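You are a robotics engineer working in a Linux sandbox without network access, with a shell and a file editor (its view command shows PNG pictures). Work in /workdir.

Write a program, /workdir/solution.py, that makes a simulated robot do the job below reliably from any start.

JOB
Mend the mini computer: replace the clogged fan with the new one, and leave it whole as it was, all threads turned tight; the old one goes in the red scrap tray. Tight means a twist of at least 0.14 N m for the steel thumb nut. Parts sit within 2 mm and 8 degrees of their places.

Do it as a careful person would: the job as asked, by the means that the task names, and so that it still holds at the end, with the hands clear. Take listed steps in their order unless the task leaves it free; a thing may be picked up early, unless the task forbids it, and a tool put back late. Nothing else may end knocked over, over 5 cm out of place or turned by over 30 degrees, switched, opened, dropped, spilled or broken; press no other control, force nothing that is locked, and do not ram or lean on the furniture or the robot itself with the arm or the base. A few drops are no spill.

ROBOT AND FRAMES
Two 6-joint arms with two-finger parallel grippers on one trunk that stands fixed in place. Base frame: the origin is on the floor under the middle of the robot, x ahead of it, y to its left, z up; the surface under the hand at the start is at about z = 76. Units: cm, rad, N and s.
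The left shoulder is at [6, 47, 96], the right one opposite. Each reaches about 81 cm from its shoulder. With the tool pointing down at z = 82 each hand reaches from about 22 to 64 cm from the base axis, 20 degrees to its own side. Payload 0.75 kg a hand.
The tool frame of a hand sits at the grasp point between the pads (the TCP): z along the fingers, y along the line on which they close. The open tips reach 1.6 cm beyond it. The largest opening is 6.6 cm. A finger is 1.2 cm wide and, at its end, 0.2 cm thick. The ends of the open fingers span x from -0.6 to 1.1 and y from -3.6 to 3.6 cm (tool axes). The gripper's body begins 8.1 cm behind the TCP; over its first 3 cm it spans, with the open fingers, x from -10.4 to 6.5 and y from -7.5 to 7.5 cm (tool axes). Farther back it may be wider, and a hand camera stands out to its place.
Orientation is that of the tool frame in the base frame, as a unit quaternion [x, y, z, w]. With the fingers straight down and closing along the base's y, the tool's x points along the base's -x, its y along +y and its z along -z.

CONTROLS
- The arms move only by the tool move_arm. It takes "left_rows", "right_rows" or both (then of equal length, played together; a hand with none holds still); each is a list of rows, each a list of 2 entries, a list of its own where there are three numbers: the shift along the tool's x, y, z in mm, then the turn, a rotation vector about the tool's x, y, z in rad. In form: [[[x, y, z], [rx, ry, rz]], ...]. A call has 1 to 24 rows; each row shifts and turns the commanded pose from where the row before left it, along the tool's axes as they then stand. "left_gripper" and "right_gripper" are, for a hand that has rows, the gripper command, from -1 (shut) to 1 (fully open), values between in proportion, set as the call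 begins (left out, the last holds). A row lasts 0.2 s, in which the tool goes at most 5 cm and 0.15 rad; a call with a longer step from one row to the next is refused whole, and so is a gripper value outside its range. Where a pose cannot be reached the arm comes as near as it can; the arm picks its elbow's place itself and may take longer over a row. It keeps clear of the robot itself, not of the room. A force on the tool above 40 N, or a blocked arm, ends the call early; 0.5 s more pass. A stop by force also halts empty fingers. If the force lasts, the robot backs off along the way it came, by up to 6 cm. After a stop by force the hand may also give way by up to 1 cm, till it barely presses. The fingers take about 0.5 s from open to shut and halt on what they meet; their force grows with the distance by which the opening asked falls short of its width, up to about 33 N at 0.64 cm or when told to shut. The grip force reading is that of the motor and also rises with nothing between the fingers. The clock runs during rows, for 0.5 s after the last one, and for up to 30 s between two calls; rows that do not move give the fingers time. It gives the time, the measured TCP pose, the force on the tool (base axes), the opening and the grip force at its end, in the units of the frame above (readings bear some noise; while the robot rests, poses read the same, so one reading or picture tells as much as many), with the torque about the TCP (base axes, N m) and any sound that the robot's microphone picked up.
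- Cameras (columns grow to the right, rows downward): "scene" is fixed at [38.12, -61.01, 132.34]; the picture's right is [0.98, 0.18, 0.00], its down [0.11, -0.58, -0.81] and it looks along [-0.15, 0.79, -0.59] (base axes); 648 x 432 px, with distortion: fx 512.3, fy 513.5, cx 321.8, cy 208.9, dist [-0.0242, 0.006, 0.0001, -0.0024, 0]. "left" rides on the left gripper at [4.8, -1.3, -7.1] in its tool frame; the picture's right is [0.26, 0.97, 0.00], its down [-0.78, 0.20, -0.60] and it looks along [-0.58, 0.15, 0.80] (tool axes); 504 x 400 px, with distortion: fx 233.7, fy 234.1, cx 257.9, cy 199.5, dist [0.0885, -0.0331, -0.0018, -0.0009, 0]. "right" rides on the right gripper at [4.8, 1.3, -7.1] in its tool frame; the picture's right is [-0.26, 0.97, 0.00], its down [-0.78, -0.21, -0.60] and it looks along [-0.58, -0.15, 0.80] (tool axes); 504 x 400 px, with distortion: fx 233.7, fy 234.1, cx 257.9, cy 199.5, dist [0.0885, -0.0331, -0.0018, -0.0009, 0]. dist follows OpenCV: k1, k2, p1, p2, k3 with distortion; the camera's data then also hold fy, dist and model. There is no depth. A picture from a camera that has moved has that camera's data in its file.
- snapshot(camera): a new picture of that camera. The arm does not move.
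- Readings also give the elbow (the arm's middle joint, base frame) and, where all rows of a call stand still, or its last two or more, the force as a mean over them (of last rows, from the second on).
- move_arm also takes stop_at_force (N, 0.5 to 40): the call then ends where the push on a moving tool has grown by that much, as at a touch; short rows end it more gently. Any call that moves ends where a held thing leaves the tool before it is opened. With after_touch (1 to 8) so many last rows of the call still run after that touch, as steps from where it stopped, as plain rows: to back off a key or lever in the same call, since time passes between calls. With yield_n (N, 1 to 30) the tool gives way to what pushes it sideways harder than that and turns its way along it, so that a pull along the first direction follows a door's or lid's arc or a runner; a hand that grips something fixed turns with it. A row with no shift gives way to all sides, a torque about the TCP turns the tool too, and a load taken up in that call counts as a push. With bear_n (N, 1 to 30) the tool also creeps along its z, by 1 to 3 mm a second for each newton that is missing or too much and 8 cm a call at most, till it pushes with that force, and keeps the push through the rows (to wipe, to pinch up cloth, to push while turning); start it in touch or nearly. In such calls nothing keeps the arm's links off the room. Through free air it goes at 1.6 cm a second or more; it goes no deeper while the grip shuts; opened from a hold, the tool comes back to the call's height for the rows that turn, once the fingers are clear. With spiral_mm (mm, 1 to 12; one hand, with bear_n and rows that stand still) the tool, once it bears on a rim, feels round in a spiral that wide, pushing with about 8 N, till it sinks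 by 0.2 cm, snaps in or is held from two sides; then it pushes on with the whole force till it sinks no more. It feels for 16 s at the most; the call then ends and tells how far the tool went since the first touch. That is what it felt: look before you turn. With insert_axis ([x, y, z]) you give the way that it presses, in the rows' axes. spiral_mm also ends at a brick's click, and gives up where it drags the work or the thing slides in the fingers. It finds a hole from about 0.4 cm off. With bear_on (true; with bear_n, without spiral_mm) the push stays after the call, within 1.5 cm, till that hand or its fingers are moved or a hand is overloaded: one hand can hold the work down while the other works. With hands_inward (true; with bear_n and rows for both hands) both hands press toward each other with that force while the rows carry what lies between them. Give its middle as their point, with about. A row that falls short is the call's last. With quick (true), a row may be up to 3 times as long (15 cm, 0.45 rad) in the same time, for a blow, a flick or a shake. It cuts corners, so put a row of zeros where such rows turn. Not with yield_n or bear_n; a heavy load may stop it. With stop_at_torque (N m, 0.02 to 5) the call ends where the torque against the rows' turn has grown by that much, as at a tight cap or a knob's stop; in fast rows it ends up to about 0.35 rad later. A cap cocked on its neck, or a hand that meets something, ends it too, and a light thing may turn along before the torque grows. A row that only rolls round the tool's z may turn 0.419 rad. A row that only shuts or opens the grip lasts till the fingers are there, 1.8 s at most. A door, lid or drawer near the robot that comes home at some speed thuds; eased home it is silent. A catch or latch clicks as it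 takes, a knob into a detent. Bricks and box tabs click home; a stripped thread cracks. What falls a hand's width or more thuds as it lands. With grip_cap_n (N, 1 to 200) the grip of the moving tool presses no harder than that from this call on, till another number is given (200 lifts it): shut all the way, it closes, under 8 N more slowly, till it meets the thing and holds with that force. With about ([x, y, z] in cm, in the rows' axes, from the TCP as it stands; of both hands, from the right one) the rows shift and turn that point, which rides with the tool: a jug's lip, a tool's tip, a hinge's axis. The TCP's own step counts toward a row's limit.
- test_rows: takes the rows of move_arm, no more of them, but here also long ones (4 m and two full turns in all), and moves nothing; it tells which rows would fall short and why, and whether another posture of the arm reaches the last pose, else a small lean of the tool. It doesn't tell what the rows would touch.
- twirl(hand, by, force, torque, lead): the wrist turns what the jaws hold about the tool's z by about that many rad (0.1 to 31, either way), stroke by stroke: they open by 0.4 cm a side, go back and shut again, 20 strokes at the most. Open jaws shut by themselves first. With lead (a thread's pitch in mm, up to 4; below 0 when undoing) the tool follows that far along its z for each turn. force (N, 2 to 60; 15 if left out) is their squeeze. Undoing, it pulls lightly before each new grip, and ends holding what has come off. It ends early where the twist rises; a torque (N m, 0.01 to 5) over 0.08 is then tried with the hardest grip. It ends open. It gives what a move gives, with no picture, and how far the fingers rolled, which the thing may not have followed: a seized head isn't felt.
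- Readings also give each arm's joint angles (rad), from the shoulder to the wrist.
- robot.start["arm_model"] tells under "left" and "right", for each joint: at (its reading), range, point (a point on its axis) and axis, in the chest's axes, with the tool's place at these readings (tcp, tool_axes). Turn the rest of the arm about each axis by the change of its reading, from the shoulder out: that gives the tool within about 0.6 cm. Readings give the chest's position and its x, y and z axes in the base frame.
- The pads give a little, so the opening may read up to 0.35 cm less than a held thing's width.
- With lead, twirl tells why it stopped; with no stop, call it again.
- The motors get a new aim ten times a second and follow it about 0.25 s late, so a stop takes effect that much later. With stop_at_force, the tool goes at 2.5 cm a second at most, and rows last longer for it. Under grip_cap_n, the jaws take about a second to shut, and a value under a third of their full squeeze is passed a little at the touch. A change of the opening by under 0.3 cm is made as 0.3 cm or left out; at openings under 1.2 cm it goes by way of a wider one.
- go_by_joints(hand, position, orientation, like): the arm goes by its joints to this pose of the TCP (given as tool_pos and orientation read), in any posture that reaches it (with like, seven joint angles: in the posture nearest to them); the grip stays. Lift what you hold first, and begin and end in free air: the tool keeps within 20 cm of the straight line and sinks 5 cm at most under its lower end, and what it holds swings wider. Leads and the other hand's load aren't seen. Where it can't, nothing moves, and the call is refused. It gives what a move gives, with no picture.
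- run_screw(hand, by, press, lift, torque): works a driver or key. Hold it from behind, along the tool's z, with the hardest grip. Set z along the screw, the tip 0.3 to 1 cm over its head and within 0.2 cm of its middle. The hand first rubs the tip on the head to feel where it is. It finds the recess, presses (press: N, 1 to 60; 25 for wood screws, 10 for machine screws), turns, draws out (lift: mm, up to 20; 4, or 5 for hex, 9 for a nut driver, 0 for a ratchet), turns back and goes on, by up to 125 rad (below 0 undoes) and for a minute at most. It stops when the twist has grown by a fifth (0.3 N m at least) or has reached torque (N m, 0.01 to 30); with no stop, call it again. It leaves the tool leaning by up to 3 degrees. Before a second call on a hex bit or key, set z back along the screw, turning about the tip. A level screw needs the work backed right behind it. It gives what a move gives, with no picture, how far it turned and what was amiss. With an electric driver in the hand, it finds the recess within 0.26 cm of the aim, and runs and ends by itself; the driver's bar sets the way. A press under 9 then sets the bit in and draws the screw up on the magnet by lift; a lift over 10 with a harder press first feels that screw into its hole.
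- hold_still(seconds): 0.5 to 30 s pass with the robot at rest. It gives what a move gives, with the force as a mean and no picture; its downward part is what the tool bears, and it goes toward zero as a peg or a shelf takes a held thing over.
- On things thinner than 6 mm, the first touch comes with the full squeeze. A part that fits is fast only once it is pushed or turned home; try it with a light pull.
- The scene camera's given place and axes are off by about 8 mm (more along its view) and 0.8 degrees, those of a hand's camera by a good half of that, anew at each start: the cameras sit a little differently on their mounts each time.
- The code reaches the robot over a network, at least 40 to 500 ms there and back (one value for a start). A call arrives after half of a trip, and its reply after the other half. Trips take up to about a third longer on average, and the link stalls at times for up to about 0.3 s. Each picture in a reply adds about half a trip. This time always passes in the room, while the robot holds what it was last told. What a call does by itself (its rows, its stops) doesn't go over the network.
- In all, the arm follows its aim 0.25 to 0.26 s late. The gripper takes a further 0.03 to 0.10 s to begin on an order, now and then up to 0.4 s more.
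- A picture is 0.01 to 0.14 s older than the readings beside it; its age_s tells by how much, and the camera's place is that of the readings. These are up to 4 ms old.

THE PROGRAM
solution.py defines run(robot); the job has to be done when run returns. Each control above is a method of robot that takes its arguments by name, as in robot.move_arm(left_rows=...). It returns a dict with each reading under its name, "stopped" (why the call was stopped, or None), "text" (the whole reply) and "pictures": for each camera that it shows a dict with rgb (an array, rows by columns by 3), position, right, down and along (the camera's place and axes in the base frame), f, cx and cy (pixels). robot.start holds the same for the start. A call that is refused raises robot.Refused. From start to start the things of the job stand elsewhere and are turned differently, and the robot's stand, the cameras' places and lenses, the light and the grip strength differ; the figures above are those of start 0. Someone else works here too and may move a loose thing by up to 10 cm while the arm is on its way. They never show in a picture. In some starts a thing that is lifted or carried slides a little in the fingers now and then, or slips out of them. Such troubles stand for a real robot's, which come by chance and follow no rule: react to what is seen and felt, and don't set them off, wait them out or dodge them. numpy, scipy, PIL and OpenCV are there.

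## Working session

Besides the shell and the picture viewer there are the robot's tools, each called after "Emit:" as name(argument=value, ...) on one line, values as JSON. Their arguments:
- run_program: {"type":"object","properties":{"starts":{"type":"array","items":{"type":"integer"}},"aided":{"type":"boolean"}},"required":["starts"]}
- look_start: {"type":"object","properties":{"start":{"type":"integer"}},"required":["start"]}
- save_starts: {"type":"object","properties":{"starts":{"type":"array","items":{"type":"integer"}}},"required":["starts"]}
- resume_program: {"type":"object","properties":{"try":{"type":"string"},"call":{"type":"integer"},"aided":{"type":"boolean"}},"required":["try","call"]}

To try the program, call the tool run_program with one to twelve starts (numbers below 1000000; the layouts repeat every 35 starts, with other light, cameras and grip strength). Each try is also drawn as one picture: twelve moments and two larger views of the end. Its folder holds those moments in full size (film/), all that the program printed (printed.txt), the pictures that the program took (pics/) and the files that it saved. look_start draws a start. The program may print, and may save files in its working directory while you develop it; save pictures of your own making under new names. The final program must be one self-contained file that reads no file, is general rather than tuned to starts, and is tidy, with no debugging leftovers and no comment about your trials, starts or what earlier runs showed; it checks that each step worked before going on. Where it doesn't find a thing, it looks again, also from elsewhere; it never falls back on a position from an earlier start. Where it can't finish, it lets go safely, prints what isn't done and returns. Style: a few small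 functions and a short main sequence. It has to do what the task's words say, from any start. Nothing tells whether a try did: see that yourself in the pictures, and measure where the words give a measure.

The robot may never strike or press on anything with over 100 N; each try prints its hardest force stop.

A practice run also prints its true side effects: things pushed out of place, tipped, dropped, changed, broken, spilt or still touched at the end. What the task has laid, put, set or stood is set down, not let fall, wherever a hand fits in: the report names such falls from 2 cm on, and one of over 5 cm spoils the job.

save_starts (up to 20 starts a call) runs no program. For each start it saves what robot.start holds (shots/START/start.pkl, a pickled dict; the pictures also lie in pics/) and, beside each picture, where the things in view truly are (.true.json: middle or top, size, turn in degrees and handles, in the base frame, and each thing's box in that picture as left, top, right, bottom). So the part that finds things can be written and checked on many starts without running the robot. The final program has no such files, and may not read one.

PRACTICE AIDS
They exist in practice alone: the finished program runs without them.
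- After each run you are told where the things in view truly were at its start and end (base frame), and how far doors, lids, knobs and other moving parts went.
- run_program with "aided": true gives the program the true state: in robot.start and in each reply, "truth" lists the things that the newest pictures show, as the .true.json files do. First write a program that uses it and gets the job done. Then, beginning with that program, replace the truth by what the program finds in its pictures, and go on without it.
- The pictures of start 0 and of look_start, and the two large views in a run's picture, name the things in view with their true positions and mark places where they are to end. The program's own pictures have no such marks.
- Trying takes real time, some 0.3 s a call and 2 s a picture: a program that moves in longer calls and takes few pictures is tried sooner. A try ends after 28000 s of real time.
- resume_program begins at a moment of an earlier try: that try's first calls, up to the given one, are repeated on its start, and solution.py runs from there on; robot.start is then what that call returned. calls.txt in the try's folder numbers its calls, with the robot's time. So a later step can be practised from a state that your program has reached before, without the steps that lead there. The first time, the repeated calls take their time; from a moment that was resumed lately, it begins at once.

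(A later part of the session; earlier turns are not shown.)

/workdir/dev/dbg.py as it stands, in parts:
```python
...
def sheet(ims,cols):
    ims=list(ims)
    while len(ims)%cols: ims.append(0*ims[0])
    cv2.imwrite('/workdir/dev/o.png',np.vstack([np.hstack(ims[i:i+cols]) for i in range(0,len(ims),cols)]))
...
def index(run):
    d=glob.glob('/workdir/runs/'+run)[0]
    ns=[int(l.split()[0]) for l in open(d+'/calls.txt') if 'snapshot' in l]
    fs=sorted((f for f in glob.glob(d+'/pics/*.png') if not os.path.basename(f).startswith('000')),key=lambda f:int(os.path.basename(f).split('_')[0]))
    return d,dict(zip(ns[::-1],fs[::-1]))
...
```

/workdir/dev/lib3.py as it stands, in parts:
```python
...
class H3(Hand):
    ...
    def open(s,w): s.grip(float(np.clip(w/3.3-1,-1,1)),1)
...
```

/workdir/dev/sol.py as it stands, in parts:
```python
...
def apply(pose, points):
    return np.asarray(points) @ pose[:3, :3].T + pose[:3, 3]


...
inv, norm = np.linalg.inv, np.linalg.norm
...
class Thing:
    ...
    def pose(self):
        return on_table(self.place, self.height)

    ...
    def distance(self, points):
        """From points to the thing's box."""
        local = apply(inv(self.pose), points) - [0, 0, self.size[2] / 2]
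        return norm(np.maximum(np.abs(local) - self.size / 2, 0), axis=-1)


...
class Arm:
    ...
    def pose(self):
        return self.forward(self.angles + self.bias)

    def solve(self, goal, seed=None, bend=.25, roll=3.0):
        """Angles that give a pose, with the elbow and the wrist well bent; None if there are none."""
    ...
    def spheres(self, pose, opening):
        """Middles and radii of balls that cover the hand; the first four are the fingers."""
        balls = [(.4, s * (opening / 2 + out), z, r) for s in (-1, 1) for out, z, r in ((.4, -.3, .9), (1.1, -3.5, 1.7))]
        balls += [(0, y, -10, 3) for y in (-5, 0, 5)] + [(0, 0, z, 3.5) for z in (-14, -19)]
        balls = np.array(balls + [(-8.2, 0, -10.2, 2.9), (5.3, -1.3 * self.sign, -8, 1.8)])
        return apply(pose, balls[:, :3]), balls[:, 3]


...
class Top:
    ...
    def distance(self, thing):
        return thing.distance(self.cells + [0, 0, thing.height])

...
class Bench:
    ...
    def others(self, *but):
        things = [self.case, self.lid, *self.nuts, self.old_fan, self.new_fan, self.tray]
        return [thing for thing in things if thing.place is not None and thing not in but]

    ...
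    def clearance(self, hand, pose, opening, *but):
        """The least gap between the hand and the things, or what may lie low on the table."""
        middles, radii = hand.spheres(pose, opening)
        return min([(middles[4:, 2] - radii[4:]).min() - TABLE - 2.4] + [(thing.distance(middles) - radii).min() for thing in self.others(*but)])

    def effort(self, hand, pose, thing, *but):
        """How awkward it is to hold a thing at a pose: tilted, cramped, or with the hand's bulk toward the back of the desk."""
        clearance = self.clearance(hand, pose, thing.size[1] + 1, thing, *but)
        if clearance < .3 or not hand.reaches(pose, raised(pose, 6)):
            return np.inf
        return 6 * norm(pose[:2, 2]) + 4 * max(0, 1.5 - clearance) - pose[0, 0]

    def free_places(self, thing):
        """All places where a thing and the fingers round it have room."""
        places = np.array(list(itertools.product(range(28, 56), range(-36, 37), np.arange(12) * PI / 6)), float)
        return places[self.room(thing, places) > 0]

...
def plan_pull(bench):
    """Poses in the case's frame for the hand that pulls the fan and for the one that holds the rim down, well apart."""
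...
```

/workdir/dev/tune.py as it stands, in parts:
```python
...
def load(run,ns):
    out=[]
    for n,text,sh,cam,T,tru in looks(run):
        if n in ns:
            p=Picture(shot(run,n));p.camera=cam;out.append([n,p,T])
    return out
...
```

Emit:
run_program(starts=[0], aided=true)

```text
start 0: the program ran to its end; ended at 171 s after 332 calls; force stops 0; side effects: none; picture: runs/033_start0/film.png
truly, at the start (base frame, cm): mini computer case middle [44.2, 10.8, 78.1], turned -102.0 degrees; vented lid middle [44.2, 10.8, 78.9], turned -102.0 degrees; new fan middle [34.3, 5.3, 76.5], turned 152.0 degrees; steel thumb nut middle [45.2, 15.5, 80.0], turned -102.0 degrees; steel thumb nut middle [43.2, 6.2, 80.0], turned -102.0 degrees; clogged fan middle [44.2, 10.8, 77.9], turned -102.0 degrees; red scrap tray top [39.0, -14.7, 76.4], turned -72.0 degrees; red scrap tray middle [39.0, -14.7, 77.1], turned -72.0 degrees; empty white reel middle [53.5, -9.5, 77.2], turned -70.0 degrees; kitchen scale tare button middle [62.4, -2.5, 77.9], slid to -0.0 (shut 0.0, open 0.2); mug middle [63.0, -17.0, 80.7], turned -120.0 degrees; top desk drawer middle [48.5, -1.9, 61.8], slid to 0.0 (shut 0.0, open 36.0); soldering iron middle [66.1, 34.4, 79.9], turned -90.0 degrees; kitchen scale middle [71.0, 3.0, 76.9], turned -90.0 degrees
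truly, at the end (base frame, cm): mini computer case middle [44.2, 10.8, 78.1], turned -102.0 degrees; vented lid middle [44.2, 10.8, 78.9], turned -102.0 degrees; new fan middle [34.3, 5.3, 76.5], turned 152.0 degrees; steel thumb nut middle [45.2, 15.5, 80.0], turned -102.0 degrees; steel thumb nut middle [43.2, 6.2, 80.0], turned -102.0 degrees; clogged fan middle [44.2, 10.8, 77.9], turned -102.0 degrees; red scrap tray top [39.0, -14.7, 76.4], turned -72.0 degrees; red scrap tray middle [39.0, -14.7, 77.1], turned -72.0 degrees; empty white reel middle [53.5, -9.5, 77.2], turned -70.0 degrees; green practice board middle [59.5, 46.5, 77.4], turned -90.0 degrees; steel board holder middle [59.5, 46.5, 76.7], turned -90.0 degrees; soldering iron middle [66.1, 34.4, 79.9], turned -90.0 degrees; mug middle [63.0, -17.0, 80.7], turned -120.0 degrees
truly, parts that move: kitchen scale tare button slides from 0 (shut) to 2 (open) mm: -0 at the start, -0 to -0 on the way, -0 at the end; top desk drawer slides from 0 (shut) to 360 (open) mm: 0 at the start, 0 to 0 on the way, 0 at the end
 'foot_top_z': [78.9, 80.9]}, {'name': 'mug', 'centre': [63.0, -17.0, 80.7], 'size': [11.6, 7.8, 9.5], 'yaw': -120.0, 'tilt': 0, 'foot_top_z': [76.0, 85.5], 'handles': [[60.3, -21.7, 81.5]]}]}
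0.7 {'stopped': None, 'text': 'right hand would fall short: row 1, 2 (row 1: joint 6 at its end (1 is at the shoulder); short by 18.4 cm and 1.257 rad; no clear posture reaches the last pose from here; it does with the tool turned by [-0.052, 0.262, 0.0] rad about the base axes)', 'right hand would fall short': 'row 1, 2 (row 1: joint 6 at its end (1 is at the shoulder); short by 18.4 cm and 1.257 rad; no clear posture reaches the last pose from here; it does with the tool turned by [-0.052, 0.262, 0.0] rad about the base axes)', 'truth': [{'name': 'mini computer case', 'centre': [44.2, 10.8, 78.1], 'size': [12.2, 5.8, 4.2], 'yaw': -102.0, 'tilt': 0, 'foot_top_z': [76.0, 80.3]}, {'name': 'vented lid', 'centre': [44.2, 10.8, 78.9], 'size': [12.2, 5.8, 0.8], 'yaw': -102.0, 'tilt': 0, 'foot_top_z': [78.5, 79.3]}, {'name': 'new fan', 'centre': [34.3, 5.3, 76.5], 'size': [4.0, 4.0, 1.0], 'yaw': 152.0, 'tilt': 0, 'foot_top_z': [76.0, 77.0]}, {'name': 'steel thumb nut', 'centre': [45.2, 15.5, 80.0], 'size': [2.1, 2.1, 1.3], 'yaw': -102.0, 'tilt': 0, 'foot_top_z': [79.3, 80.6]}, {'name': 'steel thumb nut', 'centre': [43.2, 6.2, 80.0], 'size': [2.1, 2.1, 1.3], 'yaw': -102.0, 'tilt': 0, 'foot_top_z': [79.3, 80.6]}, {'name': 'clogged fan', 'centre': [44.2, 10.8, 77.9], 'size': [4.0, 4.0, 1.0], 'yaw': -102.0, 'tilt': 0, 'foot_top_z': [77.4, 78.4]}, {'name': 'red scrap tray', 'top': [39.0, -14.7, 76.4], 'size': [7.6, 9.0], 'yaw': -72.0}, {'name': 'red scrap tray', 'centre': [39.0, -14.7, 77.1], 'size': [8.5, 10.0, 2.2], 'yaw': -72.0, 'tilt': 0, 'foot_top_z': [76.0, 78.2]}, {'name': 'empty white reel', 'centre': [53.5, -9.5, 77.2], 'size': [5.0, 5.0, 2.4], 'yaw': -70.0, 'tilt': 0, 'foot_top_z': [76.0, 78.4]}, {'name': 'green practice board', 'centre': [59.5, 46.5, 77.4], 'size': [6.0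, 4.0, 0.5], 'yaw': -90.0, 'tilt': 0, 'foot_top_z': [77.2, 77.7]}, {'name': 'steel board holder', 'centre': [59.5, 46.5, 76.7], 'size': [8.0, 6.0, 1.5], 'yaw': -90.0, 'tilt': 0, 'foot_top_z': [76.0, 77.5]}, {'name': 'soldering iron', 'centre': [66.1, 34.4, 79.9], 'size': [17.3, 1.8, 1.8], 'yaw': -90.0, 'tilt': 7, 'foot_top_z': [78.9, 80.9]}, {'name': 'mug', 'centre': [63.0, -17.0, 80.7], 'size': [11.6, 7.8, 9.5], 'yaw': -120.0, 'tilt': 0, 'foot_top_z': [76.0, 85.5], 'handles': [[60.3, -21.7, 81.5]]}]}
```

```bash
cd /workdir/dev; cat > t11.py <<'E'
from dbg import *
import re,collections
O=pickle.load(open('../runs/033_start0/probe.pkl','rb'))
c=collections.defaultdict(list)
for C,pull,push,apart,t in O:
    k=re.sub(r'-?\d+\.\d+','#',t['text']);k=re.sub(r'; short by.*?\)(\n|$)',' | ',k)
    c[k[:170]].append(apart)
for k,v in sorted(c.items(),key=lambda kv:-len(kv[1])): print(len(v),np.round(np.percentile(v,[0,25,50,75,100]),1),k)
E
python t11.py
```

```text
173 [-3.  -1.5 -0.5  0.6  3.9] every row is in reach
44 [-3.  -2.5 -1.2 -0.1  3.2] right hand would fall short: row 1, 2 (row 1: joint 6 at its end (1 is at the shoulder) | 
25 [-3.  -2.1 -0.4  0.6  3.7] left hand would fall short: row 1, 2 (row 1: joint 6 at its end (1 is at the shoulder) | 
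21 [-2.9 -2.6 -2.4 -1.9  1.5] left hand would fall short: row 1 (row 1: the arm would meet the other arm | right hand would fall short: row 1 (row 1: the arm would meet the other arm | 
21 [-2.8 -2.6 -2.1 -1.7 -1.2] left hand would fall short: row 1, 2 (row 1: the arm would meet the other arm | right hand would fall short: row 1, 2 (row 1: the arm would meet the other arm | 
6 [-2.4 -2.2 -1.6 -0.9 -0.1] right hand would fall short: row 2 (row 2: the arm would meet the other arm | 
6 [-3.  -2.7 -2.4 -2.2 -1.4] left hand would fall short: row 1, 2 (row 1: the arm would meet the other arm | right hand would fall short: row 1 (row 1: the arm would meet the other arm | 
6 [-2.9 -2.7 -2.2 -1.9 -1.7] left hand would fall short: row 1, 2 (row 1: joint 6 at its end (1 is at the shoulder) | right hand would fall short: row 1, 2 (row 1: joint 6 at its end (1 is at the sho
5 [-2.3 -1.8 -1.7 -1.3 -1. ] left hand would fall short: row 1, 2 (row 1: the arm would meet the other arm | right hand would fall short: row 2 (row 2: the arm would meet the other arm | 
5 [-2.9 -2.1 -1.9 -1.7 -1.5] left hand would fall short: row 2 (row 2: the arm would meet the other arm | right hand would fall short: row 1, 2 (row 1: the arm would meet the other arm | 
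3 [-2.9 -2.9 -2.9 -2.  -1.1] left hand would fall short: row 1, 2 (row 1: joint 6 at its end (1 is at the shoulder) | right hand would fall short: row 1, 2 (row 1: the arm would meet the other arm | 
2 [-2.3 -2.3 -2.2 -2.2 -2.2] right hand would fall short: row 1, 2 (row 1: the arm would meet the other arm | 
2 [-2.7 -2.4 -2.2 -1.9 -1.7] left hand would fall short: row 1 (row 1: the arm would meet the other arm | right hand would fall short: row 1, 2 (row 1: the arm would meet the other arm | 
2 [-2.2 -0.8  0.6  2.   3.4] right hand would fall short: row 2 (row 2: the arm would meet the robot's body | 
2 [-2.4 -2.4 -2.3 -2.2 -2.1] left hand would fall short: row 1, 2 (row 1: the arm would meet the other arm | 
1 [-1.8 -1.8 -1.8 -1.8 -1.8] left hand would fall short: row 2 (row 2: the arm would meet the other arm | right hand would fall short: row 1 (row 1: the arm would meet the other arm | 
1 [-3. -3. -3. -3. -3.] left hand would fall short: row 2 (row 2: the arm would meet the other arm | right hand would fall short: row 2 (row 2: the arm would meet the other arm | 
1 [-2.9 -2.9 -2.9 -2.9 -2.9] left hand would fall short: row 1, 2 (row 1: the arm would meet the other arm | right hand would fall short: row 1, 2 (row 1: joint 6 at its end (1 is at the shoulder) | 
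1 [-1.3 -1.3 -1.3 -1.3 -1.3] left hand would fall short: row 1 (row 1: the arm would meet the other arm | 
1 [-2.9 -2.9 -2.9 -2.9 -2.9] left hand would fall short: row 1 (row 1: the arm would meet the other arm | right hand would fall short: row 1, 2 (row 1: joint 6 at its end (1 is at the shoulder) | 
1 [-1.3 -1.3 -1.3 -1.3 -1.3] left hand would fall short: row 2 (row 2: the arm would meet the other arm | 
1 [-2.5 -2.5 -2.5 -2.5 -2.5] left hand would fall short: row 1 (row 1: the arm would meet the other arm | right hand would fall short: row 2 (row 2: the arm would meet the other arm | 
```

```bash
cd /workdir/dev; cat > t11.py <<'E'
from dbg import *
O=pickle.load(open('../runs/033_start0/probe.pkl','rb'))
b=pickle.load(open('../runs/032_start5/ck/5.pkl','rb'))[0];R=b.hands[1]
rows=[]
for C,pull,push,apart,t in O:
    if 'joint 6' in t['text']: continue
    m,r=R.spheres(push,.5);rows.append(((m[:,0]-r).min(),apply(push,[0,0,-20]),'body' in t['text']))
for x in sorted(rows,key=lambda x:x[0])[:9]: print(round(x[0],1),x[1],x[2])
print([(round(x[0],1),x[1]) for x in rows if x[2]])
pull,push=plan_pull(b);P=b.case.pose@push;m,r=R.spheres(P,0);print((m[:,0]-r).min(),apply(P,[0,0,-20]),R.solve(P),R.limits.T)
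E
python t11.py; grep -n -A3 "STEP 4" ../runs/032_start10/log.txt | head -3; awk '$1>=835 && $1<=912' ../runs/032_start5/log.txt | grep -v hold | tail -14| cut -c1-130; awk '$1>=930 && $1<=1000' ../runs/032_start0/log.txt | grep -v hold | cut -c1-140
```

```text
11.7 [14.36  4.8  91.38] False
11.8 [14.52  6.49 92.38] False
12.2 [14.82  4.59 90.13] False
12.6 [15.25  9.2  90.57] False
13.2 [16.01  3.52 95.25] True
13.3 [16.09  7.54 95.28] False
13.3 [16.09  2.53 92.23] False
14.1 [16.95  9.64 95.73] False
14.1 [18.64  5.91 97.09] False
[(np.float64(13.2), array([16.01,  3.52, 95.25])), (np.float64(17.1), array([19.93,  3.16, 95.32]))]
11.05985583698646 [13.78 -0.59 91.93] [ 1.4   0.79  1.55 -1.17  0.97  1.13] [[-3.05 -1.82  0.03 -3.05 -1.83 -3.05]
 [ 3.05  1.22  3.11  3.05  2.2   3.05]]
354: 478  585.4 === STEP 4 take_off_lid
355- 478  585.4 rest  right
356- 479  586.6 grip left 6.6 6.6
 862  897.3 look left case True s 0.74 n 197 [34.81  4.48  0.66] err [-0.39 -0.32  0.  ] -2.0 tilt 0 tool [ 0.25 -0.56  3.64]
 871  904.3 look left case True s 0.74 n 196 [34.84  4.52  0.66] err [-0.36 -0.28  0.  ] -2.1 tilt 0 tool [ 0.29 -0.56  3.65]
 880  911.4 look left case True s 0.74 n 195 [34.84  4.51  0.66] err [-0.36 -0.29  0.  ] -2.0 tilt 0 tool [ 0.25 -0.56  3.52]
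 880  911.4 lift_from_case  old fan [0.  0.  1.4] 1.5
 881  912.7   grip left 0 3.9
 891  923.7   left_behind True
 892  925.0 press right 0 F -12.7 z 86.14
 894  928.5 !! move_arm [] stopped in row 5 (right hand): the arm was blocked; the commanded pose is now the measured one []
 894  928.5 PRINT pull_old_fan: stopped in row 5 (right hand): the arm was blocked; the commanded pose is now the measured one
 894  928.5 recover 
 894  928.5   park  left 
 909  948.6 PRINT Not done: pull old fan, scrap old fan, fit new fan, put on lid, put on nut, tighten nut, put on nut, tighten nut
 909  948.6 rest  left
 912  957.2 rest  right
 930 1405.4       look left lid True s 0.90 n 218 [46.95 29.12 -0.02] err [ 0.85 -0.28  0.  ] -5.3 tilt 0 tool [-0.55 -0.61  3.02]
 939 1415.9       look left lid True s 0.89 n 242 [46.99 29.1  -0.02] err [ 0.89 -0.3   0.  ] -5.1 tilt 0 tool [-0.34 -0.06  3.15]
 948 1426.5     look left lid True s 0.89 n 239 [46.92 29.18 -0.02] err [ 0.82 -0.22  0.  ] -5.1 tilt 0 tool [-0.33 -0.14  1.99]
 949 1428.7     grip left 0 5.74
 949 1428.7 approach  left case [-0.34  0.    6.29] 1.5
 952 1438.3   find  left case
 959 1444.4     look left case False s 0.01 n 34 [43.75 10.89  1.42] err [ 0.95 -0.11  0.  ] -5.6 tilt 0 tool [-0.22 -0.08 11.7 ]
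 961 1448.0     look left case False s 0.02 n 3 [43.75 10.89  1.42] err [ 0.95 -0.11  0.  ] -5.6 tilt 0 tool [ 2.11  3.23 15.3 ]
 970 1463.3     look left case False s 0.00 n 0 [43.75 10.89  1.42] err [ 0.95 -0.11  0.  ] -5.6 tilt 0 tool [-2.06  1.26 15.88]
 980 1482.0     look left case False s 0.01 n 4 [43.75 10.89  1.42] err [ 0.95 -0.11  0.  ] -5.6 tilt 0 tool [ 1.78 -1.4  15.84]
 980 1482.0     rest  left
 982 1490.0     rest  right
 983 1490.0     spot  case 
 983 1490.0 PRINT put_on_lid: the case is not where it was
 983 1490.0 recover 
 983 1490.0   park  left 
 993 1509.0     set_down  left [41. 31.  0.]
```

```bash
cd /workdir/dev; cat >> dbg.py <<'E'
def ck(run,k): return pickle.load(open(index(run)[0]+'/ck/%d.pkl'%k,'rb'))[0]
def mapim(b,marks=(),sc=2):
    im=cv2.cvtColor((b.top.bare*160+40).astype(np.uint8),cv2.COLOR_GRAY2BGR)
    for t in b.others(): im[b.top.distance(t)<.1]=(0,140,255)
    for h in b.hands: im[np.abs(norm(b.top.cells[...,:2]-h.shoulder,axis=2)-58)<.15]=(255,0,0)
    for m in marks: im[tuple(((np.array(m[:2])-b.top.CORNER)/.25).astype(int))]=(0,0,255)
    return cv2.resize(im[::-1,::-1],None,fx=sc,fy=sc,interpolation=cv2.INTER_NEAREST)
E
cat > t12.py <<'E'
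from dbg import *
ims=[]
for run,k in (('032_start28',1),('032_start10',4),('032_start6',5),('032_start9',5)):
    b=ck(run,k);ims.append(mapim(b,b.free_places(b.lid)))
sheet(ims,2)
b=ck('032_start28',1)
for h in b.hands: print(h.side,[round(b.effort(h,b.case.pose@g,b.case),1) for g in b.case.grasps],[round(b.clearance(h,b.case.pose@g,6.8,b.case),1) for g in b.case.grasps])
E
python t12.py
```

```text
left [inf, inf, inf, inf, inf, inf, inf, inf, inf, inf] [np.float64(4.7), np.float64(4.7), np.float64(4.9), np.float64(4.6), np.float64(4.6), np.float64(4.9), np.float64(2.4), np.float64(2.4), np.float64(3.3), np.float64(3.3)]
right [np.float64(0.8), inf, inf, inf, np.float64(2.2), inf, inf, inf, inf, inf] [np.float64(4.7), np.float64(4.7), np.float64(4.9), np.float64(4.6), np.float64(4.6), np.float64(4.9), np.float64(2.4), np.float64(2.4), np.float64(3.3), np.float64(3.3)]
```

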